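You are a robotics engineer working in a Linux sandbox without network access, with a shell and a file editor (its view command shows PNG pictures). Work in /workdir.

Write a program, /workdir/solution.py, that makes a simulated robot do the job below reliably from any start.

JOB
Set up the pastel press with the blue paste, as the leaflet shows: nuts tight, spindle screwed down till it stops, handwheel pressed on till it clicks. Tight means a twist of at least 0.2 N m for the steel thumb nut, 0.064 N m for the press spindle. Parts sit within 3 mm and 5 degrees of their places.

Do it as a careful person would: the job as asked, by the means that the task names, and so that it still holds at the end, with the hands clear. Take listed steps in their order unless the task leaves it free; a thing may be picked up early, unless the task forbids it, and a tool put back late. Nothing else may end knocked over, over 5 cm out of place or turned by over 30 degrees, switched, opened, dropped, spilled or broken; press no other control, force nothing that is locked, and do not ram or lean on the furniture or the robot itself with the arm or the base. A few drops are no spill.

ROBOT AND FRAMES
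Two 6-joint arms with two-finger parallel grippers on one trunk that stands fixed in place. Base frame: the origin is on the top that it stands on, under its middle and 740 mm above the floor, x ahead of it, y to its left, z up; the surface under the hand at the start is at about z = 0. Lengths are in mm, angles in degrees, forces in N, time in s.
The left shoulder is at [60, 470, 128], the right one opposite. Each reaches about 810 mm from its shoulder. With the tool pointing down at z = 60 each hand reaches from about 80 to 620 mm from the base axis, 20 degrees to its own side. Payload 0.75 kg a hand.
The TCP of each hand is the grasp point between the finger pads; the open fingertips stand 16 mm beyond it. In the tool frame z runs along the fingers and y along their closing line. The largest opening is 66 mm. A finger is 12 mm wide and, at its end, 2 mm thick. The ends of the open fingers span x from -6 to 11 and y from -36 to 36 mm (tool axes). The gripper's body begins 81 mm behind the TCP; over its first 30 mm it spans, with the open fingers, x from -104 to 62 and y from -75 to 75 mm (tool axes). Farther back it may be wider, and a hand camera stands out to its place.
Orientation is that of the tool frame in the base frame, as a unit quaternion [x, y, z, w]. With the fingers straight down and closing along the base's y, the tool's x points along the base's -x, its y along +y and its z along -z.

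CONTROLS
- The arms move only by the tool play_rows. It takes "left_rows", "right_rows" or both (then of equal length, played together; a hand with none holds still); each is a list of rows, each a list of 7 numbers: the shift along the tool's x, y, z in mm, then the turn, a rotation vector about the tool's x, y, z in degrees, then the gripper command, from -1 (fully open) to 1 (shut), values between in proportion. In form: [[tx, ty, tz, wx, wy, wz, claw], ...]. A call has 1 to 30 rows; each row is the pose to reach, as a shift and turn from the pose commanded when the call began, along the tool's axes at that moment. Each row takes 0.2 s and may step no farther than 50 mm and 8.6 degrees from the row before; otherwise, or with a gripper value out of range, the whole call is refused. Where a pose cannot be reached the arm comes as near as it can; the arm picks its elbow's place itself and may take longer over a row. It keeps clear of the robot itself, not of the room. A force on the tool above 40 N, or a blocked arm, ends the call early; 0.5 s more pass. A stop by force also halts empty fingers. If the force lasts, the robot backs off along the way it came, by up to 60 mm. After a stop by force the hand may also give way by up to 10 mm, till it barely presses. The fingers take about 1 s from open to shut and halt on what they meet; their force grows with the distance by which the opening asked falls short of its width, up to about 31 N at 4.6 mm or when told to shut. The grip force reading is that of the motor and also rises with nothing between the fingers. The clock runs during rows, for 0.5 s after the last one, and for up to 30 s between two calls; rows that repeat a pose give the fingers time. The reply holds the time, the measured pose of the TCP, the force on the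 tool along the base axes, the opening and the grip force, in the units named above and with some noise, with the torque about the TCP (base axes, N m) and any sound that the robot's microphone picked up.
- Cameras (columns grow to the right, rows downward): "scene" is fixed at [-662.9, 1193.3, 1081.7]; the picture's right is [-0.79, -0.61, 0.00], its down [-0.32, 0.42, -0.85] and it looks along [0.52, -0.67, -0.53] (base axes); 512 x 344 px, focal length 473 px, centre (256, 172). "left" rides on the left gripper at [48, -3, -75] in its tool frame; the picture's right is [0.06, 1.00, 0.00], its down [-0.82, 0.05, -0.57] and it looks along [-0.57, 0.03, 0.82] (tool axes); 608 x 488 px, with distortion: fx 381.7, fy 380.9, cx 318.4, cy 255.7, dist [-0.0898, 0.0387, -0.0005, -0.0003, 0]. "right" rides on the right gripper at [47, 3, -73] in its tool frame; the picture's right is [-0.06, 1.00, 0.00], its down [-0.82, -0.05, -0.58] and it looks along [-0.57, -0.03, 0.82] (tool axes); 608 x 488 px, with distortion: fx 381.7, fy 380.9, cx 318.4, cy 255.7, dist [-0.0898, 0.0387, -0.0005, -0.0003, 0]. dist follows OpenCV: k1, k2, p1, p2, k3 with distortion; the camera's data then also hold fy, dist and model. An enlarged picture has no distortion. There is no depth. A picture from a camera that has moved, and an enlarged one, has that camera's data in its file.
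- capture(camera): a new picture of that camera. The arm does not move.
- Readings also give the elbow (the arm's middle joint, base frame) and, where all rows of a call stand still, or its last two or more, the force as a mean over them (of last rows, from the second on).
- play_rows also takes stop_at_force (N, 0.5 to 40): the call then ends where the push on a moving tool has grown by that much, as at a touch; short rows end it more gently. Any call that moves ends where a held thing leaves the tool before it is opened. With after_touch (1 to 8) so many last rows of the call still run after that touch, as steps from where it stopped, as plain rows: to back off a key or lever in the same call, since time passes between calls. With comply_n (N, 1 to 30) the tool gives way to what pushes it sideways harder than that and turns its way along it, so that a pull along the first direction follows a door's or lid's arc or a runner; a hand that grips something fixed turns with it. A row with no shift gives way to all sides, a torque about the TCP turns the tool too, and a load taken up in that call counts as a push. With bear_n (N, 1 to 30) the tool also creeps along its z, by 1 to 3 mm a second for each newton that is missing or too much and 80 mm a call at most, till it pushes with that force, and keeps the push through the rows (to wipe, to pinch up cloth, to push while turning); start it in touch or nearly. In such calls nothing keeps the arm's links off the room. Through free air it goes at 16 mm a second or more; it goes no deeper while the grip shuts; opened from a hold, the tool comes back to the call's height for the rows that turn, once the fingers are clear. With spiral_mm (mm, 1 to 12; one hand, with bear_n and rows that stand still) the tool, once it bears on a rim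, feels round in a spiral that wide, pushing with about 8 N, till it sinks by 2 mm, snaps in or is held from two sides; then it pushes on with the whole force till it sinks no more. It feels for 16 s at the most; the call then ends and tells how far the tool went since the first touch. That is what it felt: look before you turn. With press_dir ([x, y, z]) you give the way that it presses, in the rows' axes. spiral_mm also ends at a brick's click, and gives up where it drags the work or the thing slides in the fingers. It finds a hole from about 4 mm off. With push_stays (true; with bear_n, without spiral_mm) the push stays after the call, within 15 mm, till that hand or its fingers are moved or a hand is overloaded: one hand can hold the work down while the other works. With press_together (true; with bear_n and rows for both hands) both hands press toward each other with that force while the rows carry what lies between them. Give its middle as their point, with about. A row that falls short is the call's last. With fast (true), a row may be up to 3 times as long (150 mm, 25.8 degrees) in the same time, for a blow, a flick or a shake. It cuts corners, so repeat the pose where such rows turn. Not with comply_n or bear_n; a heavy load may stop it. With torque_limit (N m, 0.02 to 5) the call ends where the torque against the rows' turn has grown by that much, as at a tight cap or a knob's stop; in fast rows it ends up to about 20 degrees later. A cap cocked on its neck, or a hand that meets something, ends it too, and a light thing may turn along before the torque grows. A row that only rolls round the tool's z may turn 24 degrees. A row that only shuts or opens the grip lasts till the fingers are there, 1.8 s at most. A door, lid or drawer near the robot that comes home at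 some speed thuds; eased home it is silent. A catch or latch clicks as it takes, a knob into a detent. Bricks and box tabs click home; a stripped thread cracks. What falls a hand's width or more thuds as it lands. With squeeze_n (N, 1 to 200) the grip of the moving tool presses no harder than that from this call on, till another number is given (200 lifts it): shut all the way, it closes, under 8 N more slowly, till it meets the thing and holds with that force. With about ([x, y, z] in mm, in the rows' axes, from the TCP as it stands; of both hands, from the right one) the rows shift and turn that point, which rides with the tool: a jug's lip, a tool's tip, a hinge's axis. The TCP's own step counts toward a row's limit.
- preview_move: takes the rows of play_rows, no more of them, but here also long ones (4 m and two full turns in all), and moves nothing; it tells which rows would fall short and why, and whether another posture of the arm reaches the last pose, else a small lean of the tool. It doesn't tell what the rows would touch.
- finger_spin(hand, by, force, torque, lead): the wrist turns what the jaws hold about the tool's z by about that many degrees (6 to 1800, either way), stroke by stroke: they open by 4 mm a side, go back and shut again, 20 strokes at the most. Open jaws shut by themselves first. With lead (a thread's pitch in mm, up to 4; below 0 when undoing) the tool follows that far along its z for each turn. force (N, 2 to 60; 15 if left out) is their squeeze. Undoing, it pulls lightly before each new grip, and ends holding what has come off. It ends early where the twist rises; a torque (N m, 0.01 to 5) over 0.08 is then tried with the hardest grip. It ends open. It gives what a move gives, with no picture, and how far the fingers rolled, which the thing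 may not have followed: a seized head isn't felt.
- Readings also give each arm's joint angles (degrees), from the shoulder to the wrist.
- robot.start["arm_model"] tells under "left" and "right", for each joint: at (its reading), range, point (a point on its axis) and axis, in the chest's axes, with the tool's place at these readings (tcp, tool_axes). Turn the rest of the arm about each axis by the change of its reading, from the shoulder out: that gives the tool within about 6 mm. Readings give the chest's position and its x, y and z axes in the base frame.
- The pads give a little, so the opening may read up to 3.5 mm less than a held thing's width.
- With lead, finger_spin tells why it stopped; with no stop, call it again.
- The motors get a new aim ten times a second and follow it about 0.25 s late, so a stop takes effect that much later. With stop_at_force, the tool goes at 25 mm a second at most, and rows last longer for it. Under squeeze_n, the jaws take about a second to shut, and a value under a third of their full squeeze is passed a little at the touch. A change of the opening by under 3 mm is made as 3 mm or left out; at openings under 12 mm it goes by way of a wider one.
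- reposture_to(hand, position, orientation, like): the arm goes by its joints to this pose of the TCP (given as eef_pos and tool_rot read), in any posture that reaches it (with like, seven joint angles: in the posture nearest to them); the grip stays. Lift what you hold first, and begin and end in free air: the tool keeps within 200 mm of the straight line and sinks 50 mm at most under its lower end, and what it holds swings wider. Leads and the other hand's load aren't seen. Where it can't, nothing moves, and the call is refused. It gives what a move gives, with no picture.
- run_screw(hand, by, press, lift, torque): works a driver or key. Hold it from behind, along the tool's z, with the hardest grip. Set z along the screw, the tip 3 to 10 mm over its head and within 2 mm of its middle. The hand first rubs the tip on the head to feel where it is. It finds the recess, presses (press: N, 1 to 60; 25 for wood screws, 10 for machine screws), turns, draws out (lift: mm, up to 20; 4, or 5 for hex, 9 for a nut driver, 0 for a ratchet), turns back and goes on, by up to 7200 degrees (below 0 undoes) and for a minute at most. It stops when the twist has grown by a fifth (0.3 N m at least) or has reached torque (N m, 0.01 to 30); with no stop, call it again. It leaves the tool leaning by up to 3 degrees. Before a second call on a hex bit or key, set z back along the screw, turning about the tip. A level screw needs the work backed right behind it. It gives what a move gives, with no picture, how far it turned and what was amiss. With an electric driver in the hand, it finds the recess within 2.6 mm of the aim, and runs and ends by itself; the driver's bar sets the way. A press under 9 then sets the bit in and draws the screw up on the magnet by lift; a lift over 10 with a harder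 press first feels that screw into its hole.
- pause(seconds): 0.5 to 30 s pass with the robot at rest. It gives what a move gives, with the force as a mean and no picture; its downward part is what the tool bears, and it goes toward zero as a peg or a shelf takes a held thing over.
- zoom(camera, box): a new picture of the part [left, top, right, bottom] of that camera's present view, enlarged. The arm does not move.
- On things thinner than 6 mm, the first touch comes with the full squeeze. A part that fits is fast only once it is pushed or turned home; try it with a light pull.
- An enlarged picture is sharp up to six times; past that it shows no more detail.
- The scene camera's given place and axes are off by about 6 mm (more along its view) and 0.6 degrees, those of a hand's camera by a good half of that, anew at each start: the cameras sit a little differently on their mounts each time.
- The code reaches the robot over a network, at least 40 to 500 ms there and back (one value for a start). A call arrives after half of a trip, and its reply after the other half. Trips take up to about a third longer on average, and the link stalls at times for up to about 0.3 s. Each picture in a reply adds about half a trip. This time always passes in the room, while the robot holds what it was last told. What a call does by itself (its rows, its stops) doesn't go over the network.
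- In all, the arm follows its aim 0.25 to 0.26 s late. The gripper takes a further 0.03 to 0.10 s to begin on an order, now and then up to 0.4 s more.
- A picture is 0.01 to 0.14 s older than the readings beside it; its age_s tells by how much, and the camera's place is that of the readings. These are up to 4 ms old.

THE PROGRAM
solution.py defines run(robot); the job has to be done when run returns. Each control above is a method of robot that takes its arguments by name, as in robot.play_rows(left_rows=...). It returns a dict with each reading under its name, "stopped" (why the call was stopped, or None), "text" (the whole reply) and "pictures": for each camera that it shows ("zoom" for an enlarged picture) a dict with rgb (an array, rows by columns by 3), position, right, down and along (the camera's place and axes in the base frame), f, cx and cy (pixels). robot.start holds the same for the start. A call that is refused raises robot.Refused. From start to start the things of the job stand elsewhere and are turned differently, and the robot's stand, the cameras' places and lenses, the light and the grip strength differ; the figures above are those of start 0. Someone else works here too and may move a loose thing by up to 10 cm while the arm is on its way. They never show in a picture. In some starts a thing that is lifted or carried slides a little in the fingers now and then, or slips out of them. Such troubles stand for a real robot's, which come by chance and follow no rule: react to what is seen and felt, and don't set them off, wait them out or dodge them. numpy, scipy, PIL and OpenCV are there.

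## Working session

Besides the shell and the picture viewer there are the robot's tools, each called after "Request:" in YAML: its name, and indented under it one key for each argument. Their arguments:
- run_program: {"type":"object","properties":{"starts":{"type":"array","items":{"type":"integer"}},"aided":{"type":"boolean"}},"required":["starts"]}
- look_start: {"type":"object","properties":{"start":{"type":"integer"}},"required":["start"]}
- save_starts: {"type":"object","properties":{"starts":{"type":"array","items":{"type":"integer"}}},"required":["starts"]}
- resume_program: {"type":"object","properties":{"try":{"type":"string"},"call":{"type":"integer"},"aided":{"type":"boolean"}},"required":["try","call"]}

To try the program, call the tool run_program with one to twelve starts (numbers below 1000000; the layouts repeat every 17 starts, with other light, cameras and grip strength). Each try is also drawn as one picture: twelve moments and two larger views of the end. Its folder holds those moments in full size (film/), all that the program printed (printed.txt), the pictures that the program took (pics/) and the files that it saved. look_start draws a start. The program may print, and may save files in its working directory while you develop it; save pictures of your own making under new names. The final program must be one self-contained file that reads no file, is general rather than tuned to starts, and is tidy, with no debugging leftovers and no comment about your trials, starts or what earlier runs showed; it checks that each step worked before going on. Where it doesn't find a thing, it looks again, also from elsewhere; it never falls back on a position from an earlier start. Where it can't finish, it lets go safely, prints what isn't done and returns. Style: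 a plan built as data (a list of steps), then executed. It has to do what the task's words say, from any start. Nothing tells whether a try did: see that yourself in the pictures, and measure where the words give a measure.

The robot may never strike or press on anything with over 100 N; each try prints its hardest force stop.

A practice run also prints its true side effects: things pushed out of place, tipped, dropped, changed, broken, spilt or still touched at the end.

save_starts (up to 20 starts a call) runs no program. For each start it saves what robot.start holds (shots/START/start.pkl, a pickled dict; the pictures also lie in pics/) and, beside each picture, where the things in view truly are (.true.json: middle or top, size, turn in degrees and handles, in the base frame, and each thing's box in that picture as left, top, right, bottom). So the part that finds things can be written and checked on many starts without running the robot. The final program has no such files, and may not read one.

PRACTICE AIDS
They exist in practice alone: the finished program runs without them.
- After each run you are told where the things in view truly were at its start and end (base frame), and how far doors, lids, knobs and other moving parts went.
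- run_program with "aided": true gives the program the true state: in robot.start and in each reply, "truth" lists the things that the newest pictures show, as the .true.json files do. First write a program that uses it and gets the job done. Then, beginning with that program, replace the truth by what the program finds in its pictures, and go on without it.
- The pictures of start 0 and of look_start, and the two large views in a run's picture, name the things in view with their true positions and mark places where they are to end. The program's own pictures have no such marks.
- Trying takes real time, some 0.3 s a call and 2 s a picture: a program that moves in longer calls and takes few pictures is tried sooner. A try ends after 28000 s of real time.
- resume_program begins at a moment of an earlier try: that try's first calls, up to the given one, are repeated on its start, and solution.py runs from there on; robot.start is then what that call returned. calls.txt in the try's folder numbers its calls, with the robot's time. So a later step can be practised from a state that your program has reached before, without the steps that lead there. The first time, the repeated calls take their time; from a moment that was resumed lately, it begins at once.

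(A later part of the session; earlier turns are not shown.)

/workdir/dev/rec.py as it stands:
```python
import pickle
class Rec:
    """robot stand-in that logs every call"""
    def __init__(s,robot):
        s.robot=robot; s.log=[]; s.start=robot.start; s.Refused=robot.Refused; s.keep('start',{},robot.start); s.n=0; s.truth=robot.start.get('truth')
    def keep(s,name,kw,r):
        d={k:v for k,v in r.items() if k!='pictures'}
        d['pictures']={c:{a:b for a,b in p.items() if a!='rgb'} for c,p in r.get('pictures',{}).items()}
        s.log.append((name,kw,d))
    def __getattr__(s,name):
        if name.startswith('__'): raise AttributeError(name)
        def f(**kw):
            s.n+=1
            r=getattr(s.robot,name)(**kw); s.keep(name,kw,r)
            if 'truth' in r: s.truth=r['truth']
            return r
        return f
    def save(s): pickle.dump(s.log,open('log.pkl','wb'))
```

```bash
cd /workdir && cat src/50_arm.py src/55_room.py
```

```text
# ---------------------------------------------------------------- moving an arm

WIDE_OPEN = 66.0


def eased(count):
    """Shares of the way for so many rows, starting and ending gently."""
    speeds = np.minimum(np.minimum(np.arange(count), np.arange(count)[::-1]) + 0.7, 3)
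    return np.cumsum(speeds) / speeds.sum()


def row_count(start, end, step, angle=7.5):
    change = untwist(inv(start) @ end)
    return max(norm(change[:3]) / step, norm(change[3:]) / angle)


class Arm:
    """One arm: what it reads, what it was last told, and how to make it truly follow."""
    SAG = vec(0, -0.188, -0.1, -0.5, -0.3, 0)
    FRICTION, LOAD_FRICTION = vec(0.16, 0.58, 0.47, 0.16, 0.22, 0.2), vec(0, 0.08, 0, 0, 0, 0)

    def __init__(self, side, robot, readings):
        self.side, self.robot, self.readings = side, robot, readings
        self.signs = vec(-1, 1, 1, -1, 1, -1) if side == 'left' else np.ones(6)
        self.model = ArmModel(side, np.eye(4))
        self.command = self.model.read_tool(self.joints)
        self.model.read_mount = inv(self.command) @ camera_pose(robot.start['pictures'][side])
        self.claw = 1 - 2 * min(self.opening / WIDE_OPEN, 1)
        self.trim = np.zeros(6)
        self.held, self.hold = None, None

    def reading(self, name):
        return np.array(self.readings[f'{self.side}_{name}'], float)

    @property
    def joints(self):
        read_tool = pose(Rotation.from_quat(self.reading('tool_rot')).as_matrix(), self.reading('eef_pos'))
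        return self.model.sharpened(np.delete(self.reading('joint angles'), 2) * self.signs, read_tool)

    @property
    def tool(self):
        return self.model.tool(self.joints)

    @property
    def opening(self):
        return float(self.reading('width'))

    def call(self, control, **arguments):
        reply = getattr(self.robot, control)(**arguments)
        self.readings.update(reply)
        return reply

    def look(self):
        picture = self.robot.capture(camera=self.side)['pictures'][self.side]
        read_tool = camera_pose(picture) @ inv(self.model.read_mount)
        return View(picture, self.model, self.model.sharpened(self.joints, read_tool, 0.02), self.opening)

    def lead(self, joints, sense):
        """How far the motors' aim has to lie beyond the joints when these turn in the given sense."""
        torques = gravity_torques(joints).reshape(joints.shape)
        return self.trim + self.SAG * torques + (self.FRICTION + self.LOAD_FRICTION * abs(torques)) * sense

    def strain(self):
        """How far the motors' aim lies beyond the joints now."""
        return solve_joints((inv(self.model.shoulder) @ self.command)[None])[0] - self.joints

    def anchor(self):
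        """Tell the arm in absolute terms to stay where it is, so that its command is known exactly."""
        aim = self.joints + self.lead(self.joints, 0)
        command = self.model.read_tool(aim)
        try:
            self.call('reposture_to', hand=self.side, position=command[:3, 3].tolist(),
                      orientation=Rotation.from_matrix(command[:3, :3]).as_quat().tolist(),
                      like=np.insert(aim * self.signs, 2, 0).tolist())
        except self.robot.Refused:
            return
        self.command = command

    def play(self, commands, **options):
        """Command tool poses, a row for each. Tells whether the arm went all the way."""
        poses = [self.command]
        for command in commands:
            count, last = int(row_count(poses[-1], command, 48, 8.3)) + 1, poses[-1]
            poses += [between(last, command, (k + 1) / count) for k in range(count)]
        for chunk in np.array_split(poses[1:], (len(poses) + 28) // 30):
            rows = [[*untwist(inv(self.command) @ command).tolist(), float(self.claw)] for command in chunk]
            reply = self.call('play_rows', **{f'{self.side}_rows': rows}, **options)
            self.command = chunk[-1]
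            if reply['stopped'] or 'out of reach' in reply['text']:
                self.command = self.model.read_tool(self.joints)
                return False
        return True

    def sweep(self, path, learning=0.5, **options):
        """Follow rows of joint angles, leading each joint by its sag and friction, and learn from how it ends."""
        joints = self.joints
        middle = self.lead(joints, 0)
        runs = [np.clip((self.strain() - middle) / (self.lead(joints, 1) - middle), -1, 1)]
        for step in np.diff(np.vstack([joints, path]), axis=0):
            runs.append(np.clip(np.where(step * runs[-1] < 0, np.clip(runs[-1], -1, 1), runs[-1]) + step / 0.1, -6, 6))
        commands = [self.model.read_tool(aim) for aim in path + self.lead(path, np.clip(runs[1:], -1, 1))]
        if not self.play(commands + commands[-1:], **options):
            return False
        surprise = np.clip(self.strain() - self.lead(self.joints, np.sign(runs[-1])), -0.5, 0.5)
        self.trim += learning * surprise * (abs(runs[-1]) == 6)
        return True

    def line(self, target, step=12.0, **options):
        """Move the tool straight to a pose, by about step mm a row."""
        start = self.tool
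        shares = eased(int(row_count(start, target, step) + 2.5))
        return self.sweep(self.model.joints_for([between(start, target, share) for share in shares]), **options)

    def glide(self, *offsets, step=3.0, **options):
        """Shift the command by each offset in turn. Rows that do not turn are followed most repeatably."""
        commands = [self.command]
        for offset in offsets:
            commands += [shift(*offset * share) @ commands[-1] for share in eased(int(norm(offset) / step + 1.5))]
        return self.play(commands[1:], **options)

    def settle(self, goal, point, within):
        """Bring a point of the tool within so many mm of a goal, each time coming down in just the same way."""
        run_up = 30 * UP + 5 * turn(0, 0, self.joints[0])[:3, 1]
        for attempt in range(7):
            miss = goal - apply(self.tool, point)
            log('   settle', -miss)  #D
            if norm(miss[:2]) < within * (1 + 0.15 * attempt) and -4 < miss[2] < 2:
                return
            self.glide(miss + run_up, -run_up, step=10)
        raise Trouble(f'the {self.side} arm does not come to rest where it should')

    def lower(self, height, force=6.0):
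        """Go straight down to a height, or till something bears the tool. Gives what is left of the way."""
        for _ in range(14):
            gap = self.tool[2, 3] - height
            log('   lower', gap, self.tool[:2, 3], self.reading('force'))  #D
            if gap < 0.6 or self.reading('force')[2] > force or not self.glide(-UP * min(gap, 7)):
                break
        return self.tool[2, 3] - height

    def set_jaws(self, opening):
        """Choose the opening that the jaws take during the next move."""
        self.claw = 1 - 2 * np.clip(opening / WIDE_OPEN, 0, 1)

    def jaws(self, opening, **options):
        self.set_jaws(opening)
        self.play([self.command], **options)


def camera_pose(picture):
    axes = np.array([picture[name] for name in ('right', 'down', 'along')], float).T
    return pose(Rotation.from_matrix(axes).as_matrix(), picture['position'])


# ---------------------------------------------------------------- keeping clear

HAND = [Block(-17, 17, -76, 76, -101, -74), Block(-29, 29, -34, 34, -101, -73), Block(-38, 18, -20, 38, -135, -100),
        Block(-114, -60, -23, 23, -140, -96), Block(-60, -38, -14, 14, -125, -100), Block(28, 62, -12, 12, -100, -72),
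        Drum(34, -230, -135)]
FOREARM, UPPER_ARM = Block(-26, 26, -38, 38, -20, 320), Block(-25, 85, -50, 50, 0, 325)
HAND_POINTS = hull(HAND)
FAR, LOOSE_HEIGHT = 40.0, 73.0


def finger_points(opening):
    return hull([Finger(opening, 1), Finger(opening, -1)])


def lowest(frames, cloud):
    """The height of the lowest point of a cloud that rides with a frame, or with each of many."""
    return (frames[..., 2, :3] @ cloud.T).min(-1) + frames[..., 2, 3]


def distances(things, points):
    """For each point, how far it is from the nearest of the things, up to twice FAR."""
    nearest = np.full(len(points), 2 * FAR)
    for thing in things:
        middles, halves, radii = map(np.array, zip(*(solid.bounds() for solid in thing.solids if solid.z1 > solid.z0)))
        reach = halves + radii[:, None] + 2 * FAR
        x, y, z = thing.pose[:3, :3].T @ (points - thing.at).T
        low, high = (middles - reach).min(0), (middles + reach).max(0)
        near = np.flatnonzero((x > low[0]) & (x < high[0]) & (y > low[1]) & (y < high[1]) & (z < high[2]))
        x, y, z = (abs(axis[near] - middles[:, i, None]) - halves[:, i, None] for i, axis in enumerate((x, y, z)))
        nearest[near] = np.minimum(nearest[near], corner_distance(corner_distance(x, y) - radii[:, None], z).min(0))
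    return nearest


def corner_distance(a, b):
    """The distance from a square corner, given how far a point lies outside each of its two faces."""
    return np.sqrt(np.maximum(a, 0) ** 2 + np.maximum(b, 0) ** 2) + np.minimum(np.maximum(a, b), 0)


class Cloud:
    """Points on a moving body, sorted into cells so that only those near something have to be looked at."""

    def __init__(self, points):
        cells, cell_of = np.unique(np.floor(points / 32), axis=0, return_inverse=True)
        self.points, self.middles, self.cell_of = points, cells * 32 + 16, cell_of.ravel()

    def distances(self, things, frames):
        """For each pose of the body, how far it is from the things, up to FAR."""
        middles = self.middles @ frames[:, :3, :3].transpose(0, 2, 1) + frames[:, None, :3, 3]
        rough = distances(things, middles.reshape(-1, 3)).reshape(len(frames), -1)
        frame, point = np.nonzero((rough - 28 < np.minimum(rough.min(1, keepdims=True) + 28, FAR))[:, self.cell_of])
        nearest = np.full(len(frames), FAR)
        points = np.einsum('pij,pj->pi', frames[frame, :3, :3], self.points[point]) + frames[frame, :3, 3]
        if len(points):
            np.minimum.at(nearest, frame, distances(things, points))
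        return nearest


FOREARM_CLOUD = Cloud(FOREARM.hull())


def hand_with(points):
    """The hand, with the points of its fingers and of what they hold."""
    return Cloud(np.vstack([HAND_POINTS, points]))


class Room:
    """All that is known to stand in the arms' way, and ways round it."""

    def __init__(self, arms):
        self.arms = arms
        footing = [Drum(105, 0, 22), Drum(68, 0, 85), Drum(58, 0, 190), Block(-210, 0, -50, 50, 0, 50)]
        self.things = [Thing('arm base', shift(*at[:2], 0), 'fixed', footing) for at in SHOULDERS.values()]
        self.things += [Thing('mast foot', np.eye(4), 'fixed', [Drum(52, 0, 32), Drum(42, 0, 85)]),
                        Thing('mast', shift(0, 0, 60) @ turn(0, -18, 0), 'fixed', [Drum(28, 0, 600)])]

    def all(self, kind, state=None):
        return [thing for thing in self.things if thing.kind == kind and state in (None, thing.state)]

    def gap_round(self, thing, ignoring=()):
        """How far a thing stands from all others."""
        others = [other for other in self.things if other.state != 'held' and other not in (thing, *ignoring)]
        return distances(others, apply(thing.pose, hull(thing.solids))).min()

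    def has_space_for(self, thing):
        return self.gap_round(thing) > -2.5

    def obstacles(self, arm, ignoring=()):
        things = [thing for thing in self.things if thing.state != 'held' and thing not in ignoring]
        for other in self.arms:
            if other not in (arm, *ignoring):
                frames = other.model.frames(other.joints)[0]
                hand = [Block(-114, 62, -76, 76, -230, -72), Block(-28, 28, -62, 62, -72, 17)]
                things += [Thing('arm', frames[link], 'fixed', solids)
                           for link, solids in ((1, [UPPER_ARM]), (2, [FOREARM]), (5, hand))]
        return things

    def clearance(self, arm, path, hand, ignoring=()):
        """For each posture, how far the forearm and the hand are from all things, and the hand's body from the table."""
        frames, things = arm.model.frames(path), self.obstacles(arm, ignoring)
        return np.min([hand.distances(things, frames[:, 5]), FOREARM_CLOUD.distances(things, frames[:, 2]),
                       lowest(frames[:, 5], HAND_POINTS)], 0)

    def route(self, arm, goal, margin):
        """Postures through which an arm can swing to a goal, keeping the margin wherever its two ends allow."""
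        points = finger_points(max(arm.opening, (1 - arm.claw) * WIDE_OPEN / 2))
        hand = hand_with(np.vstack([points, apply(arm.hold, hull(arm.held.solids))]) if arm.held else points)
        floor = 0 if arm.held else LOOSE_HEIGHT + 10 - margin

        def room_at(postures):
            tools = arm.model.frames(postures)[:, 5]
            return tools[:, :3, 3], np.c_[self.clearance(arm, postures, hand), lowest(tools, hand.points) - floor]

        def shortfall(postures):
            places, room = room_at(postures)
            wanted = (end_room + 0.2 * norm(places[:, None] - end_places, axis=2, keepdims=True)).min(1)
            return np.maximum(np.minimum(wanted, margin) - 1 - room, 0).max(1)

        ends = np.array([arm.joints, goal])
        end_places, end_room = room_at(ends)
        stops = waypoints(arm, ends)
        stops = np.vstack([ends, stops[shortfall(stops) < 4]])
        places = link_frames(stops)[:, 5, :3, 3]
        costs = 3 + norm(places[:, None] - places, axis=2) / 40 + norm(stops[:, None] - stops, axis=2) / 30
        known = np.zeros(costs.shape, bool)
        while True:
            lengths, previous = dijkstra(costs * np.where(known, 1, 1 + known.sum() / 40), indices=1,
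                                         return_predecessors=True)
            if np.isinf(lengths[0]) or known.sum() > 800:
                raise Trouble(f'there is no clear way for the {arm.side} arm')
            path = [0]
            while path[-1] != 1:
                path.append(previous[path[-1]])
            legs = [leg for leg in zip(path, path[1:]) if not known[leg]]
            if not legs:
                log('route', path, known.sum() // 2, sum(costs[leg] for leg in zip(path, path[1:])), places[path, 2] + 128, end_room[:, 0])  #D
                return stops[path]
            for a, b in legs:
                lack = shortfall(np.linspace(stops[a], stops[b], 3 + int(swing_rows(stops[a], stops[b]) * 2.5))).max()
                costs[a, b] = costs[b, a] = costs[a, b] + (2 * lack if lack < min(12, end_room[:, 0].min() + 3) else np.inf)
                known[a, b] = known[b, a] = True

    def travel(self, arm, goal, margin=28.0):
        """Swing an arm to a posture, round all that is in the way; more gently with a load."""
        stops = self.route(arm, goal, margin)
        path = [start + share * (end - start) for start, end in zip(stops, stops[1:])
                for share in eased(int(swing_rows(start, end) * (1.4 if arm.held else 1) + 3))]
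        if not arm.sweep(np.array(path + [goal])):
            raise Trouble(f'the {arm.side} arm was stopped on its way')


def waypoints(arm, ends):
    """Postures with the tool beside and above where it is at the two ends of a route, and some high up."""
    sideways = [np.zeros(3)] + [turn(0, 0, yaw)[:3, 0] * far for yaw in range(0, 360, 45) for far in (80, 170)]
    shifts = np.array([shift(*offset + height * UP) for offset in sideways for height in (10, 50, 110, 180, 270)])
    high = [vec(waist, -15, 85, 0, 105, roll) for waist in np.linspace(*ends[:, 0], 3)
            for roll in np.clip(np.linspace(*ends[:, 5], 3), -140, 140)]
    stops = np.vstack([arm.model.joints_for(shifts @ arm.model.tool(end)) for end in ends] + high)
    return stops[joint_room(stops) > 1]


def swing_rows(start, end):
    """How many rows at full speed a swing between two postures takes."""
    tools = link_frames(np.linspace(start, end, 5))[:, 5]
    cosines = ((tools[1:, :3, :3] * tools[:-1, :3, :3]).sum((1, 2)) - 1) / 2
    turned = np.degrees(np.arccos(min(cosines.min() + 1e-9, 1)))
    return 4 * max(norm(np.diff(tools[:, :3, 3], axis=0), axis=1).max() / 44, turned / 7.8)
```

```bash
cd /workdir && cat src/60_eyes.py src/65_plan.py
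```

```text
# ---------------------------------------------------------------- finding things

DOWN = pose(np.diag([-1.0, 1.0, -1.0]))
REST = vec(0, -25, 95, 0, 105, 0)
SURVEY = [*(vec(waist, 12, 55, 0, 78, 160) for waist in (38, 56, 74)),
          *(vec(waist, -12, 82, 0, 80, 160) for waist in (96, 76, 57, 38, 19, -4))]
TABLE, TABLE_BACK, CELL = ((-130, 720), (-680, 620)), ((330, 660), (-400, 780)), 2.5


def own_side(arm, joints):
    """A posture of the right arm, mirrored for the left one."""
    return joints * arm.signs


def face_filter(face, yaw):
    """A filter that answers 1 where a face is all of its colour and what lies round it is not."""
    reach = np.ceil((np.hypot(face.x, face.y) + face.radius + 12) / CELL)
    x, y = np.mgrid[-reach:reach + 1, -reach:reach + 1] * CELL
    local = abs(np.dstack([x, y]) @ turn(0, 0, yaw)[:2, :2]) - (face.x, face.y)
    outside = norm(np.maximum(local, 0), axis=-1) + np.minimum(local.max(-1), 0) - face.radius
    outside = np.maximum(outside, face.hole - np.hypot(x, y))
    within, around = outside <= 0, (outside > 1.5) & (outside < 10)
    return (within / within.sum() - around / around.sum()).astype(np.float32)


def likely_places(kinds, views, window):
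    """For each kind, the places on the table whose colours suit it, best first, each with the filter's answer."""
    xs, ys = (low + CELL * np.arange(4 * int((high - low) / CELL / 4)) for low, high in window)
    sums = {kind: np.zeros((2, len(xs), len(ys)), np.float32) for kind in kinds}
    for view in views:
        for kind in sums:
            sums[kind] += view.from_above(FACES[kind].colour, xs, ys, FACES[kind].height)
    places = {kind: [] for kind in sums}
    for kind, (coloured, weight) in sums.items():
        face, shares = FACES[kind], coloured / (weight + 0.02)
        yaws = [0] if face.radius else range(0, 90 if face.x == face.y else 180, 6)
        if face.colour == 'table':
            yaws, shares = np.arange(-30, 31, 1.5), ramp(shares, 0.7, 0.3)
        answers = np.array([cv2.filter2D(shares, -1, face_filter(face, yaw), borderType=cv2.BORDER_REPLICATE)
                            for yaw in yaws])
        best = answers.max(0)
        while len(places[kind]) < 20 and best.max() > 0.25:
            i, j = np.unravel_index(best.argmax(), best.shape)
            places[kind].append((standing(kind, xs[i], ys[j], yaws[answers[:, i, j].argmax()]), best[i, j]))
            cv2.circle(best, (int(j), int(i)), int((20 + 0.3 * max(face.x, face.y)) / CELL), 0, -1)
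    return places


class Eyes:
    """Looks with the hands' cameras, and keeps the room and the calibration up to date."""

    def __init__(self, arms, room):
        self.arms, self.room = arms, room
        self.calibration = Calibration(arm.model for arm in arms)
        self.views = []

    @property
    def press(self):
        return self.calibration.things[0]

    def look(self, arm):
        view = arm.look()
        if arm.held:
            arm.held.pose = view.tool @ arm.hold
        view.robot = [thing for thing in self.room.obstacles(arm) if thing.kind == 'arm']
        self.views.append(view)
        return view

    def look_from(self, arm, joints, margin=28.0):
        self.room.travel(arm, joints, margin)
        return self.look(arm)

    def blockers(self, view, but=None):
        """All that may hide something in a view, as solids with their pose in the camera's frame."""
        back = inv(view.camera)
        things = [thing for thing in self.room.things + view.robot if thing is not but and thing.kind != 'unseen']
        return [(view.fingers, inv(view.model.mount))] + [(thing.solids, back @ thing.pose) for thing in things]

    def measure(self, view, thing):
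        """Fit a thing's outline where the view should show it."""
        return view.align(thing.solids, *self.calibration.expect(view, thing), self.blockers(view, thing))

    def sight(self, view, thing, least=0.6):
        """Measure a thing and learn from that. Tells whether it was there."""
        fit = self.measure(view, thing)
        log('sight', thing.kind, fit.score, fit.count, untwist(pose(thing.pose[:3, :3]) @ inv(thing.pose) @ view.camera @ fit.pose @ pose(thing.pose[:3, :3].T)))  #D
        show(view, thing.solids, fit.pose)  #D
        if fit.score >= least and fit.count >= 25:
            self.calibration.add(view, thing, fit)
            return True
        return False

    def sight_fingers(self, view):
        """Learn how the camera sits on the hand. Tells whether the fingers were made out."""
        guess, doubt = self.calibration.expect(view, None)
        fit = max((view.align(view.fingers, shift(0, 0, depth) @ guess, doubt, []) for depth in range(-16, 17, 2)),
                  key=lambda fit: fit.score)
        if fit.score > 0.9:
            self.calibration.add(view, None, fit)
        return fit.score > 0.9

    def sight_held(self, view, arm):
        """Measure how a part lies in the fingers; it may have slid or swung between them. Tells how well it fits."""
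        def fitted(hold, spread):
            effect = np.kron(np.eye(2), hold[:3, :3].T) @ frame_effect(shift(*PAD), hold[:3, 3])
            return view.align(arm.held.solids, inv(arm.model.mount) @ hold, effect * spread ** 2 @ effect.T, fingers)
        fingers = self.blockers(view)[:1]
        fit = fitted(arm.hold, vec(0.8, 0.4, 0.8, 0.1, 0.15, 0.1))
        slid = max((fitted(shift(*PAD + (0, 0, slip)) @ turn(0, swing, 0) @ shift(*-PAD) @ arm.hold,
                           vec(2, 0.4, 2, 0.2, 3, 0.2)) for slip in (0, 4, 8) for swing in (0, -6, 6)),
                   key=lambda fit: fit.score)
        log('held', arm.held.kind, fit.score, fit.count, untwist(arm.model.mount @ fit.pose @ inv(arm.hold)), 'slid', slid.score, untwist(shift(*-PAD) @ arm.model.mount @ slid.pose @ inv(arm.hold) @ shift(*PAD)))  #D
        show(view, arm.held.solids, fit.pose)  #D
        fit = slid if slid.score > fit.score + 0.05 else fit
        if fit.score > 0.4:
            arm.hold = arm.model.mount @ fit.pose
        return fit.score

    def judge(self, thing, views):
        """How well a supposed thing fits the views that show it best; it is moved to where they put it."""
        def shown(view):
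            place = inv(view.camera) @ thing.pose
            if not view.sees(apply(place, thing.solids[0].bounds()[:1]), []).all():
                return 0
            return len(view.outline(thing.solids, place, self.blockers(view, thing))[0])
        nearest = sorted(views, key=lambda view: norm(view.camera[:3, 3] - thing.at))[:16]
        doubt = vec(2.5, 2.5, 0.4, 0.1, 0.1, 0 if is_round(thing) else 3)
        scores, moves = [], []
        for view in sorted(nearest, key=shown)[-4:]:
            guess = inv(view.camera) @ thing.pose
            fit = view.align(thing.solids, guess, np.diag(doubt ** 2), self.blockers(view, thing))
            if fit.count >= 20:
                scores.append(fit.score)
                moves.append(untwist(inv(guess) @ fit.pose))
        if not scores:
            return 0.0
        move = np.median(moves, 0)
        thing.pose = thing.pose @ twist(move * (doubt > 0.5))
        return np.mean(scores * ramp(norm((moves - move)[:, :2], axis=1), 6, 2))

    def find(self, kinds, views, window=TABLE):
        """Look through the views for things of these kinds; those that are found are added to the room."""
        rated = []
        for kind, places in likely_places(kinds, views, window).items():
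            places = [(thing, answer) for thing, answer in places if self.room.has_space_for(thing)]
            rated += [(self.judge(thing, views), answer, thing)
                      for thing, answer in places[:3 + kinds.count(kind)] if answer > 0.5 * places[0][1]]
        wanted, found = list(kinds), []
        self.rated = rated
        for score, answer, thing in sorted(rated, key=lambda entry: -entry[0] - entry[1]):
            if thing.kind in wanted and score > 0.52 and self.room.has_space_for(thing):
                wanted.remove(thing.kind)
                found.append(thing)
                self.room.things.append(thing)
        return found

    def viewpoints(self, arm, target, distance):
        """Postures from which the camera sees a point clear of the fingers."""
        eye = arm.model.mount[:3, 3] + distance * turn(0, -17, 0)[:3, 2]
        outward = shift(*target) @ turn(0, 0, heading(target - SHOULDERS[arm.side]))
        joints = arm.model.joints_for([outward @ turn(side, -lean, 0) @ turn(0, 0, roll) @ DOWN @ shift(*-eye)
                                       for lean in (0, 20, 40, 55) for side in (-20, 0, 20)
                                       for roll in range(-150, 151, 30)])
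        return joints[joint_room(joints) > 3]

    def spot_press(self, view):
        """Fit the press to a view without trusting the camera's pose."""
        count, labels, stats, _ = cv2.connectedComponentsWithStats((view.colours['green'] > 0.5).astype(np.uint8))
        fits, doubt = [], np.diag(vec(14, 14, 10, 2.5, 2.5, 2.5) ** 2)
        for label in 1 + np.argsort(-stats[1:, cv2.CC_STAT_AREA])[:2]:
            ground = view.on_level(np.argwhere(labels == label)[::5, ::-1], 25)
            (x, y), sides, _ = cv2.minAreaRect(ground[:, :2].astype(np.float32))
            if 110 < min(sides) and max(sides) < 290:
                fits += [view.align(SHAPES['press'], inv(view.camera) @ flat(x, y, yaw) @ shift(20, 0, 0), doubt,
                                    self.blockers(view)[:1]) for yaw in range(-15, 16, 5)]
        fit = max(fits, key=lambda fit: fit.score, default=None)
        if fit is None or fit.score < 0.72 or fit.count < 100:
            return False
        if not self.calibration.things:
            seen = view.camera @ fit.pose
            self.calibration.things.append(Thing('press', flat(*seen[:2, 3], heading(seen[:, 0])), 'fixed'))
            self.room.things.append(self.press)
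        self.calibration.add(view, self.press, fit)
        return True

    def calibrate(self, arm):
        """Look at the press from those postures that tell most about the arm's errors."""
        options = np.vstack([self.viewpoints(arm, apply(self.press.pose, (-10, 0, 60)), d) for d in (290, 350)])
        options = options[self.room.clearance(arm, options, hand_with(finger_points(WIDE_OPEN))) > 38]
        for _ in range(6):
            def worth(joints):
                effect = self.calibration.predict(arm.model, joints, self.press)[1] / Calibration.SCATTER[:, None]
                news = np.linalg.slogdet(np.eye(6) + effect @ self.calibration.covariance @ effect.T)[1]
                return news / (25 + swing_rows(here, joints))
            here = arm.joints
            view = self.look_from(arm, max(options, key=worth), 35)
            if not self.sight(view, self.press):
                self.spot_press(view)

    def survey(self, kinds):
        """Look over the whole table with both hands, and calibrate them on the way."""
        unseen = Thing('unseen', np.eye(4), 'fixed', [Block(-200, 900, -900, 900, 0, 185),
                                                      Block(430, 900, -250, 900, 0, 268), Block(700, 900, -900, 900, 0, 900)])
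        self.room.things.append(unseen)
        for arm in self.arms:
            arm.anchor()
        self.room.travel(self.arms[1], REST, 35)
        for arm in self.arms:
            views = [self.look_from(arm, own_side(arm, joints), 35) for joints in SURVEY]
            any(self.sight_fingers(view) for view in views)
            for view in views:
                self.spot_press(view)
            if self.calibration.things:
                self.calibrate(arm)
            self.room.travel(arm, REST, 35)
        if {s.model for s in self.calibration.sightings if s.thing} != {arm.model for arm in self.arms}:
            raise Trouble('the press was not seen')
        self.room.things.remove(unseen)
        for leaflet, _ in likely_places(['leaflet'], self.views, TABLE_BACK)['leaflet'][:1]:
            self.room.things.append(leaflet)
        self.room.things.append(Thing('wall', self.press.pose, 'fixed', [Block(425, 900, -900, 900, 0, 900)]))
        self.find(kinds, self.views)


# ---------------------------------------------------------------- the plan

# seat: where the part's foot ends, in the press's frame. Counted from there, the hand that brings the part
# leads it from entry to release.
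Step = namedtuple('Step', 'title kind action seat entry release', defaults=[(0, 0, 0)])
PLAN = [
    Step('slide the catch tray under the bridge', 'tray', 'slide', (-25.5, 0, PLATE_Z), (-78, 0, 5), (-46, 0, 0)),
    Step('set the die in the bridge', 'die', 'stack', (0, 0, 38), (0, 0, 12)),
    Step('set the barrel on the die', 'barrel', 'stack', (0, 0, 58), (0, 0, 12)),
    Step('put the blue paste in the barrel', 'slug', 'fill', (0, 0, 70), (0, 0, 58), (0, 0, 28)),
    Step('set the piston on the paste', 'piston', 'stack', (0, 0, 116), (0, 0, 12)),
    Step('set the yoke on the posts', 'yoke', 'stack', (0, 0, 148), (0, 0, 36)),
    Step('tighten the right thumb nut', 'nut', 'screw', (0, -POST_Y, 162), (0, 0, 22)),
    Step('tighten the left thumb nut', 'nut', 'screw', (0, POST_Y, 162), (0, 0, 22)),
    Step('screw the spindle down', 'spindle', 'screw', (0, 0, 148), (0, 0, 22)),
    Step('press the handwheel on', 'handwheel', 'snap', (0, 0, 208), (0, 0, 13)),
]

# width: between the pads. tips: their height above the part's foot.
Grip = namedtuple('Grip', 'width tips squeeze', defaults=(200,))
GRIPS = {
    'tray': Grip(50, 3),
    'die': Grip(39.5, 22.5),
    'barrel': Grip(50, 48),
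    'slug': Grip(38, 32, squeeze=6),
    'piston': Grip(22, 20),
    'yoke': Grip(34, 3),
    'nut': Grip(26.5, 3.5),
    'spindle': Grip(27.5, 45),
    'handwheel': Grip(57, 3.5),
}
```

```bash
cd /workdir && cat src/70_reach.py src/80_work.py; cat dev/devrun.py dev/hooks.py; cat solution.py
```

```text
# ---------------------------------------------------------------- choosing hand and grip

PAD = vec(1, 0, 10)
LEANS = (0, 10, -10, 20, -20, 32, -32, 45, -45, 58, -58)
Way = namedtuple('Way', 'cost place', defaults=(np.inf, None))
Move = namedtuple('Move', 'cost arm hold start end', defaults=(np.inf, None, None, None, None))


def holds(kind):
    """The ways to hold a part, each as a cost and the part's pose in the tool's frame."""
    for lean in LEANS:
        tool = turn(0, lean, 0) @ DOWN @ shift(*-PAD)
        yield 0.5 * abs(lean), inv(raised(tool, GRIPS[kind].tips - lowest(tool, finger_points(0))))


def alike(thing, place):
    """All the poses in which a thing fills the same space as at the given one."""
    return np.array([place @ turn(0, 0, yaw) for yaw in range(0, 360, 12 if is_round(thing) else 180)])


def approach_opening(kind):
    return min(GRIPS[kind].width + 16, WIDE_OPEN)


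class Planner:
    """Chooses the hand, the hold and the turn of a part with which both ends of a move are within easy reach."""

    def __init__(self, room):
        self.room = room

    def easiest(self, arm, thing, places, paths, fingers):
        """The best of several poses of a thing, given for each the poses that the tool has to pass."""
        joints = arm.model.joints_for(np.stack(paths, 1))
        slack = joint_room(joints).min(1)
        costs = 40 * ramp(slack, 16, 0) ** 2 + abs(joints[:, 0, 3:] - (0, 75, 0)) @ (0.04, 0.04, 0.01)
        costs[(slack < 1) | (np.ptp(joints, axis=1).max(1) > 70) | (lowest(paths[0], fingers) < 1.5)] = np.inf
        best, hand = Way(), hand_with(fingers)
        for index in np.argsort(costs):
            if costs[index] >= best.cost:
                break
            gap = self.room.clearance(arm, joints[index], hand, (thing, *self.room.arms)).min()
            cost = costs[index] + 70 * ramp(gap, 18, 0) ** 2
            if gap > 2 and cost < best.cost:
                best = Way(cost, places[index])
        return best

    def on_table(self, arm, thing, hold, place):
        """The easiest way to take a thing from a place, or to leave it there."""
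        places = alike(thing, place)
        tools = places @ inv(hold)
        paths = [tools @ shift(0, 0, -back) for back in (0, 20, 45, 90)] + [raised(tools, 35)]
        return self.easiest(arm, thing, places, paths, finger_points(approach_opening(thing.kind)))

    def on_press(self, arm, thing, hold, step):
        """The easiest way to lead a part to its seat."""
        press = self.room.all('press')[0].pose
        places = alike(thing, press @ shift(*step.seat))
        paths = [shift(*press[:3, :3] @ offset) @ places @ inv(hold)
                 for offset in (step.release, np.add(step.release, step.entry) / 2, step.entry + 14 * UP)]
        fingers = finger_points(GRIPS[thing.kind].width + 9)
        return self.easiest(arm, thing, places, paths, fingers[fingers[:, 2] < 5])

    def best_move(self, thing, start, finish, arms, limit=np.inf):
        """The best move of a thing from a place to where finish(arm, hold) finds a way."""
        best = Move(limit)
        for cost, hold in holds(thing.kind):
            for arm in arms:
                end = finish(arm, hold) if cost < best.cost else Way()
                begin = self.on_table(arm, thing, hold, start) if cost + end.cost < best.cost else Way()
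                if cost + begin.cost + end.cost < best.cost:
                    best = Move(cost + begin.cost + end.cost, arm, hold, begin.place, end.place)
        return best


# ---------------------------------------------------------------- doing the work

class Fitter:
    """Carries out the steps of the plan."""

    def __init__(self, robot):
        readings = dict(robot.start)
        self.arms = [Arm(side, robot, readings) for side in ('left', 'right')]
        self.room = Room(self.arms)
        self.eyes = Eyes(self.arms, self.room)
        self.planner = Planner(self.room)
        self.fitted = {}

    def make_way_for(self, arm):
        for other in self.arms:
            if other is not arm and abs(other.joints - REST).max() > 8:
                self.room.travel(other, REST)

    def take(self, arm, thing, hold, place):
        """Grip a thing, looking at it again on the way, and lift it."""
        grip, grasp = GRIPS[thing.kind], inv(thing.pose) @ place @ inv(hold)
        self.make_way_for(arm)
        arm.set_jaws(approach_opening(thing.kind))
        self.room.travel(arm, arm.model.joints_for(thing.pose @ grasp @ shift(0, 0, -90)))
        for back in (45, 0):
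            if not self.eyes.sight(self.eyes.look(arm), thing, 0.5):
                raise Trouble(f'the {thing.kind} is no longer where it was')
            arm.line(thing.pose @ grasp @ shift(0, 0, -back), 12, 1.0)
        misses = arm.settle(thing.pose @ grasp, PAD, (1.0, 1.0, 1.0))
        slip = apply(inv(arm.tool) @ thing.pose @ grasp, PAD) - PAD
        log('at grasp', misses, slip, arm.reading('force'))  #D
        arm.jaws(0, squeeze_n=grip.squeeze)
        log('gripped', arm.opening, arm.reading('finger_force'), arm.reading('force'), arm.readings['stopped'])  #D
        if abs(arm.opening + 1.5 - grip.width) > 4:
            raise Trouble(f'the {thing.kind} was not gripped')
        self.eyes.calibration.forget(thing)
        arm.held, arm.hold, thing.state = thing, shift(*slip * (1, 0, 1)) @ hold, 'held'
        arm.line(raised(arm.tool, 35), 10)
        log('lifted', arm.opening, arm.reading('force'), arm.readings['stopped'])  #D

    def bring(self, arm, step):
        """Carry the held part to just before its entry. Gives its pose in the seat."""
        seat = self.planner.on_press(arm, arm.held, arm.hold, step).place
        entry = shift(*self.eyes.press.pose[:3, :3] @ step.entry) @ seat
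        self.room.travel(arm, arm.model.joints_for(raised(entry, 16) @ inv(arm.hold)))
        log('hover', untwist(arm.tool @ arm.hold @ inv(entry) @ shift(*entry[:3, 3])) - np.r_[entry[:3, 3], 0, 0, 0], arm.joints, arm.reading('force'))  #D
        view = self.eyes.look(arm)
        self.eyes.sight_held(view, arm)
        self.eyes.sight(view, self.eyes.press)
        return seat


import sys; sys.path[:0]=['/workdir/dev','/workdir/tools']
from replay import *
import hooks, traceback
from hooks import log, checkpoint
from rec import Rec
PARTS=['holder','tray','die','barrel','slug','piston','yoke','nut','nut','spindle','handwheel']
def begin(robot,old=None):
    r=Rec(robot); hooks.S.update(rec=r,on=True)
    f=hooks.restore(r) if r.start['clock']>1 else Fitter(r)
    if f is None:
        hooks.S['on']=False
        old=min(['015_start%d'%k for k in (0,1,2,3,6,7,14,16)],key=lambda d:abs(float(open('/workdir/runs/'+d+'/calls.txt').read().split('\n')[64].split()[1])-r.start['clock']))
        arms,room,eyes,truth=calibrated('/workdir/runs/'+old); readings=dict(r.start); hooks.S['base']=65
        for a in arms: a.robot=r; a.readings=readings; a.anchor()
        room.things.append(likely_places(['leaflet'],eyes.views,TABLE_BACK)['leaflet'][0][0]); eyes.find(PARTS,eyes.views); eyes.rated=None
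        f=Fitter.__new__(Fitter); f.arms,f.room,f.eyes,f.planner,f.fitted=arms,room,eyes,Planner(room),{}
        hooks.S['on']=True; checkpoint(f,'survey')
    return r,f
def truth(r,f,*kinds):
    for t in r.truth or []:
        if KIND.get(t['name']) in kinds: log('TRUTH',t['name'],t['centre'],'yaw',t['yaw'],'tilt',t['tilt'],t['foot_top_z'],{k:v for k,v in t.items() if k not in ('name','centre','yaw','tilt','foot_top_z','size','box')})
def state(arm,name,ref=None):
    R=arm.readings
    extra=[l for l in R['text'].split('\n') if not l.startswith(('clock','left_','right_','chest')) and 'joints allow' not in l]
    T=arm.tool@arm.hold if arm.hold is not None else arm.tool
    log(name,'' if ref is None else np.r_[T[:3,3]-ref[:3,3],untwist(T@inv(ref))[3:]],'F',arm.reading('force'),'T',arm.reading('wrist_torque'),'w',arm.opening,arm.reading('finger_force'),R['stopped'],extra)
"""development hooks: logging, overlays, checkpoints"""
import numpy as np, cv2, pickle, os, glob, io, time
np.set_printoptions(precision=2,suppress=True,linewidth=220)
S=dict(rec=None,base=0,on=False,fitter=None)
def ncall(): return S['base']+S['rec'].n if S['rec'] else 0
def log(*a):
    if S['on']:
        with open('log.txt','a') as f: print('[%d]'%ncall(),*[round(float(x),2) if isinstance(x,(float,np.floating)) else x for x in a],file=f)
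    elif os.environ.get('V'): print(*[round(float(x),2) if isinstance(x,(float,np.floating)) else x for x in a])
def show(view,solids,place,c=(0,255,0)):
    if not S['on']: return
    import prog
    os.makedirs('ov',exist_ok=True)
    if not hasattr(view,'n'): view.n=ncall()
    f='ov/%04d.png'%view.n
    im=cv2.imread(f) if os.path.exists(f) else view.rgb[:,:,::-1].copy()
    _,px,_=view.outline(solids,place,[(view.fingers,prog.inv(view.model.mount))])
    for u in px[::2]: cv2.circle(im,tuple(np.round(u*8).astype(int)),3,c,-1,cv2.LINE_AA,3)
    cv2.imwrite(f,im)
class P(pickle.Pickler):
    def persistent_id(s,o): return 'robot' if o is S['rec'] and o is not None else None
def loadck(f,robot=None):
    u=pickle.Unpickler(open(f,'rb')); u.persistent_load=lambda i:robot
    return u.load()
def checkpoint(fitter,name,pause=True):
    if not S['on']: return
    if pause: fitter.arms[0].call('pause',seconds=0.5)
    r=fitter.arms[0].readings; os.makedirs('ck',exist_ok=True)
    views=getattr(fitter.eyes,'views',None); fitter.eyes.views=[]
    with open('ck/%04d_%s.pkl'%(ncall(),'_'.join('%.1f'%x for x in [r['clock'],*r['left_eef_pos'],*r['right_eef_pos']])),'wb') as f: P(f).dump(fitter)
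    log('CHECKPOINT',name,r['clock'])
def restore(rec):
    r=rec.start; key=np.array([r['clock'],*r['left_eef_pos'],*r['right_eef_pos']])
    def d(f): return np.linalg.norm((np.array(os.path.basename(f)[:-4].split('_')[1:],float)-key)*[10,1,1,1,1,1,1])
    f=min(sorted(glob.glob('/workdir/runs/*/ck/*.pkl'),reverse=True),key=d,default=None)
    if f is None or d(f)>15: return None
    S['base']=int(os.path.basename(f)[:4]); log('restored',f,d(f))
    fit=loadck(f,rec); fit.arms[0].readings.update(r)
    import prog
    for t in fit.room.things:
        if t.kind in prog.SHAPES: t.solids=prog.SHAPES[t.kind]
    return fit
import sys; sys.path.insert(0,'/workdir/dev')
from devrun import *
def run(robot):
    r,f=begin(robot)
    try:
        arm=[a for a in f.arms if a.held][0]; seat=raised(f.seat,-8); y=f.room.all('yoke')[0]; y.pose=raised(y.pose,-8)
        def rep(n):
            state(arm,n,seat); f.eyes.look(arm); r.truth=[t for t in r.truth if t['centre'][2]>100]; truth(r,f,'nut')
        arm.jaws(36); rep('open')
        T=shift(*seat[:3,3]+(0,0,16+3.5+16))@turn(0,0,heading(arm.tool[:3,0])+180)@DOWN
        arm.line(raised(T,15)); arm.settle(T[:3,3]+15*UP,(0,0,0),.6); arm.lower(T[2,3]); arm.hold=inv(T)@raised(seat,16); rep('upright'); log(arm.joints)
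        checkpoint(f,'upright')
        for by in (90,360):
            arm.call('finger_spin',hand=arm.side,by=by,lead=2,force=15,torque=0.3); rep('spin %d'%by); log(arm.joints,arm.readings['clock'])
    except Exception: log(traceback.format_exc())
    finally: r.save()
```

```bash
cd /workdir && cat tmp/sol_steps.py; cat dev/rec.py dev/replay.py dev/world.py; cat tools/build.sh; ls runs; ls runs/019_start3 runs/019_start3/ck; cat tmp/t8.py
```

```text
import sys; sys.path.insert(0,'/workdir/dev')
from devrun import *
def run(robot):
    r,f=begin(robot)
    try:
        for step in PLAN[len(f.fitted):7]:
            th=f.room.all(step.kind,'loose')[0]
            m=f.planner.best_move(th,th.pose,lambda a,h:f.planner.on_press(a,th,h,step),f.arms); arm=m.arm
            log('STEP',step.kind,arm.side,m.cost,180-tilt(m.hold))
            f.take(arm,th,m.hold,m.start)
            seat=f.bring(arm,step); truth(r,f,step.kind)
            seat[:3,3]=apply(f.eyes.press.pose,step.seat); R=f.eyes.press.pose[:3,:3]
            entry=shift(*R@step.entry)@seat; rel=shift(*R@step.release)@seat
            to=lambda P: P@inv(arm.hold)
            arm.line(to(raised(entry,8)),5,1.0); state(arm,'8 above',entry)
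            arm.line(to(raised(entry,3)),5,1.0); state(arm,'3 above',entry)
            log(arm.settle(to(raised(entry,3 if step.kind!='tray' else 0)),arm.hold[:3,3])); state(arm,'settled',entry)
            f.seat=seat; checkpoint(f,'entry '+step.kind)
            if step.kind=='tray':
                arm.line(to(raised(rel,5)),8,0.3); state(arm,'slid',rel)
                arm.line(to(raised(rel,-1)),3,0.3); state(arm,'down',rel)
            else:
                arm.line(to(raised(entry,-6)),3,0.3); state(arm,'entered',entry)
                arm.line(to(raised(rel,-1 if step.kind!='nut' else 4)),4,0); state(arm,'seated',rel)
            f.eyes.sight_held(f.eyes.look(arm),arm); truth(r,f,step.kind)
            if step.kind=='nut': checkpoint(f,'on stud'); break
            arm.jaws(GRIPS[step.kind].width+9); state(arm,'opened',seat); arm.touching=True
            if step.kind=='tray':
                T=to(rel); arm.line(shift(-44,0,0)@T,10); arm.settle(shift(-44,0,0)@T); arm.hold=inv(arm.tool)@rel; arm.jaws(0); state(arm,'regripped',seat)
                for x in (-3,2,6):
                    arm.line(to(shift(x,0,1.5)@seat),8,0.3); state(arm,'slide %d'%x,seat); f.eyes.look(arm); truth(r,f,'tray')
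                arm.jaws(60); arm.touching=True
            arm.held=arm.hold=None; th.pose,th.state=seat,'fitted'; f.fitted[step]=th
            arm.line(arm.tool@shift(0,0,-45),8); state(arm,'left')
            f.eyes.measure(f.eyes.look(arm),th); truth(r,f,step.kind)
            checkpoint(f,'done '+step.kind)
    except Exception: log(traceback.format_exc())
    finally: r.save()
import pickle
class Rec:
    """robot stand-in that logs every call"""
    def __init__(s,robot):
        s.robot=robot; s.log=[]; s.start=robot.start; s.Refused=robot.Refused; s.keep('start',{},robot.start); s.n=0; s.truth=robot.start.get('truth')
    def keep(s,name,kw,r):
        d={k:v for k,v in r.items() if k!='pictures'}
        d['pictures']={c:{a:b for a,b in p.items() if a!='rgb'} for c,p in r.get('pictures',{}).items()}
        s.log.append((name,kw,d))
    def __getattr__(s,name):
        if name.startswith('__'): raise AttributeError(name)
        def f(**kw):
            s.n+=1
            r=getattr(s.robot,name)(**kw); s.keep(name,kw,r)
            if 'truth' in r: s.truth=r['truth']
            return r
        return f
    def save(s): pickle.dump(s.log,open('log.pkl','wb'))
import sys; sys.path[:0]=['/workdir/dev','/workdir/tools']
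import numpy as np, cv2, logs, time
from prog import *
np.set_printoptions(precision=2,suppress=True,linewidth=220)
KIND={'catch tray':'tray','brass die':'die','steel barrel':'barrel','blue paste slug':'slug','white piston':'piston','red yoke':'yoke','steel thumb nut':'nut','press spindle':'spindle','black handwheel':'handwheel','press leaflet':'leaflet'}
class Fake:
    class Refused(Exception): pass
    def capture(s,camera): return s.next
def replay(d,upto=None):
    """arms, room, eyes with all views of a run loaded; truth as (kind, x, y, yaw)"""
    log=logs.load(d); f=Fake(); f.start=log[0][2]; readings=dict(f.start)
    arms=[Arm(s,f,readings) for s in ('left','right')]; room=Room(arms); eyes=Eyes(arms,room); truth={}
    for i,(n,kw,r) in enumerate(log):
        if upto and len(eyes.views)>=upto: break
        for t in r.get('truth',[]):
            if t['name'] in KIND: truth[(KIND[t['name']],*t['centre'][:2])]=t['yaw']
        if n=='capture':
            f.next=r; v=eyes.look(arms[kw['camera']=='right']); v.file=r['pictures'][kw['camera']]['file']; v.truth=r.get('truth',[]); v.call=i
        elif n!='preview_move': readings.update(r)
    return arms,room,eyes,[(*k,v) for k,v in truth.items()]
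def draw(view,items,scale=1.0,crop=None):
    im=cv2.resize(view.rgb[:,:,::-1],None,fx=scale,fy=scale,interpolation=cv2.INTER_CUBIC).copy()
    for solids,place,c in items:
        _,px,_=view.outline(solids,place,[(view.fingers,inv(view.model.mount))] if solids is not view.fingers and view.focal[0]<450 else [])
        for u in px: cv2.circle(im,tuple(np.round(((u+.5)*scale-.5)*8).astype(int)),int(4*max(1,scale/2)),c,-1,cv2.LINE_AA,3)
    if crop is not None:
        (x,y),h=crop; im=cv2.getRectSubPix(im,(int(2*h*scale),int(2*h*scale)),(float(x*scale),float(y*scale)))
    return im
def sheet(ims,cols,out='/workdir/tmp/a.png'):
    h=max(i.shape[0] for i in ims); w=max(i.shape[1] for i in ims); M=np.zeros((-(-len(ims)//cols)*h,cols*w,3),np.uint8)
    for k,i in enumerate(ims): M[k//cols*h:k//cols*h+i.shape[0],k%cols*w:k%cols*w+i.shape[1]]=i
    cv2.imwrite(out,M)
PAL={'table':(90,130,150),'green':(0,200,0),'grey':(255,255,255),'blue':(255,0,0),'red':(0,0,255),'brass':(0,220,255),'black':(160,0,160),'wood':(0,100,255)}
def classes(v):
    out=np.zeros(v.rgb.shape,np.float32)
    for k,c in PAL.items():
        m=v.colours[k][...,None]; out=out*(1-m)+m*np.array(c)
    return out.astype(np.uint8)
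import pickle,os
def calibrated(d,fresh=False):
    arms,room,eyes,truth=replay(d,30)
    f=d+'/cal.pkl'
    if os.path.exists(f) and not fresh:
        P,E,S=pickle.load(open(f,'rb')); press=Thing('press',P,'fixed'); eyes.calibration.things.append(press); room.things.append(press)
        for a,e in zip(arms,E): a.model.errors[:len(e)]=e
        eyes.calibration.sightings=[Sighting(arms[k].model,j,press if t else None,*r) for k,j,t,*r in S]; eyes.calibration.solve()
        return arms,room,eyes,truth
    for a in arms:
        V=[v for v in eyes.views if v.model is a.model]
        any(eyes.sight_fingers(v) for v in V)
        for v in V[:9]: eyes.spot_press(v)
        for v in V[9:]:
            if not eyes.sight(v,eyes.press): print('sight failed',v.file,eyes.spot_press(v))
    pickle.dump((eyes.press.pose,[a.model.errors for a in arms],[(int(s.model is arms[1].model),s.joints,s.thing is not None,s.pose,s.weight,s.slope) for s in eyes.calibration.sightings]),open(f,'wb'))
    return arms,room,eyes,truth
def true_thing(t):
    k,x,y,yaw=t
    return Thing(k,flat(x,y,yaw+(90 if k=='tray' else 0)))
from replay import *
import json,glob
PRESS=[(260,-100),(310,-50),(360,-100),(310,-50),(310,-50),(310,0),(360,100),(260,-150),(260,50),(310,-50),(260,-100),(310,50),(360,0),(310,-50),(360,-100),(260,0),(310,-50)]
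def truths(k):
    T={}
    for f in glob.glob(f'/workdir/shots/{k}/pics/*.true.json'):
        d=json.load(open(f))
        for t in (d if isinstance(d,list) else d.get('things',d)):
            if t['name'] in KIND: T[(KIND[t['name']],*t['centre'][:2])]=t['yaw']
    for f in glob.glob(f'/workdir/runs/01[45]_start{k}/log.pkl'):
        try: L=pickle.load(open(f,'rb'))
        except Exception: continue
        for n,kw,r in L:
            for t in r.get('truth',[]):
                if t['name'] in KIND and not any(o[0]==KIND[t['name']] and norm(vec(*o[1:])-t['centre'][:2])<9 for o in T): T[(KIND[t['name']],*t['centre'][:2])]=t['yaw']
    return [(*a,v) for a,v in T.items()]
def world(k):
    f=Fake(); f.start=pickle.load(open(f'/workdir/shots/{k}/start.pkl','rb')); readings=dict(f.start)
    arms=[Arm(s,f,readings) for s in ('left','right')]; room=Room(arms); P=flat(*PRESS[k],0)
    room.things+=[Thing('press',P,'fixed'),Thing('holder',P@shift(-25,-220,0)),Thing('wall',P,'fixed',[Block(425,900,-900,900,0,900)])]
    for t in truths(k):
        if t[0]=='leaflet':
            yaw=t[3]+90; c=apply(flat(t[1],t[2],yaw),(-96+10,0,0)); room.things.append(standing('leaflet',c[0],c[1],yaw))
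        else: room.things.append(true_thing(t))
    return arms,room
#!/bin/sh
cd /workdir && cat src/*.py | python3 -c "import sys; print(sys.stdin.read().rstrip())" > dev/prog.py && python3 -c "import sys; sys.path.insert(0,'/workdir/dev'); import prog"
002_start0
003_start0
004_start0
005_start0
006_start0
007_start0
008_start0
008_start18
009_start0
010_start0
011_start0
012_start0
013_start0
014_start0
014_start12
014_start6
015_start0
015_start1
015_start11
015_start12
015_start14
015_start16
015_start2
015_start3
015_start5
015_start6
015_start7
015_start8
016_start1
017_start0
018_start3
019_start3
020_start3
021_start3
022_start3
runs/019_start3:
calls.txt
ck
film
film.png
log.pkl
log.txt
ov
pics
printed.txt
solution.py

runs/019_start3/ck:
0082_165.7_208.8_-55.2_46.8_286.3_-470.2_330.4.pkl
0103_188.4_254.4_-51.2_81.1_286.3_-470.2_330.4.pkl
0116_211.6_302.8_-46.3_86.6_286.3_-470.2_330.4.pkl
0123_220.8_266.3_-46.7_91.0_286.3_-470.2_330.4.pkl
0139_255.0_308.8_-51.3_139.9_286.3_-470.2_330.4.pkl
0146_264.0_307.5_-44.4_169.0_286.3_-470.2_330.4.pkl
0163_294.7_283.9_469.7_330.5_306.5_-45.3_180.0.pkl
0170_303.9_283.5_470.2_331.0_302.5_-49.9_189.6.pkl
0186_332.4_308.1_-46.9_176.0_284.8_-470.2_331.7.pkl
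0193_340.6_305.6_-31.2_201.0_284.4_-470.3_332.2.pkl
0207_369.6_283.7_469.5_330.5_307.1_-45.5_204.0.pkl
0214_378.7_283.4_469.7_330.9_306.8_-47.4_224.5.pkl
0231_406.5_282.3_469.8_331.7_309.0_-100.6_204.1.pkl
0235_411.0_282.3_469.8_331.8_309.4_-101.2_195.5.pkl
import sys; sys.path.insert(0,'dev')
from world import *
import prog
class A(Arm):
    joints=property(lambda s:s.q); opening=property(lambda s:s.w)
for k in map(int,sys.argv[1:]):
    arms,room=world(k); pl=Planner(room); out=[]; t0=time.time(); tr=0
    for a in arms: a.__class__=A; a.q=REST; a.w=66
    def go(a,q):
        global tr
        t=time.time(); L=[]; prog.log=lambda *x:L.append(x)
        try: room.route(a,q,28); out.append('[%d/%d z%d]'%(len(L[0][1]),L[0][2],max(L[0][4])))
        except Trouble: out.append('[NOWAY]')
        a.q=q; tr+=time.time()-t
    for st in PLAN:
        c=room.all(st.kind,'loose'); P=room.all('press')[0].pose
        m,th=min(((pl.best_move(th,th.pose,lambda a,h:pl.on_press(a,th,h,st),arms),th) for th in c),key=lambda e:e[0].cost)
        out.append(' '+st.kind[:3]+':'+('--' if m.arm is None else '%s%d c%d'%(m.arm.side[0],round(180-tilt(m.hold))*np.sign(m.hold[0,2]),m.cost)))
        if m.arm:
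            a=m.arm
            for o in arms:
                if o is not a: o.q=REST
            a.w=approach_opening(st.kind); a.set_jaws(a.w); go(a,a.model.joints_for(m.start@inv(m.hold)@shift(0,0,-90)))
            a.q=a.model.joints_for(raised(m.start,35)@inv(m.hold)); a.w=GRIPS[st.kind].width; a.claw=1; a.held,a.hold,th.state=th,m.hold,'held'
            go(a,a.model.joints_for(shift(*st.entry+14*UP)@m.end@inv(m.hold))); a.held=None
            a.q=a.model.joints_for(shift(*st.release)@m.end@inv(m.hold)@shift(0,0,-45))
        th.pose,th.state=P@shift(*st.seat),'fitted'
    print(k,PRESS[k],''.join(out),'%.1fs route %.1fs'%(time.time()-t0,tr))
```

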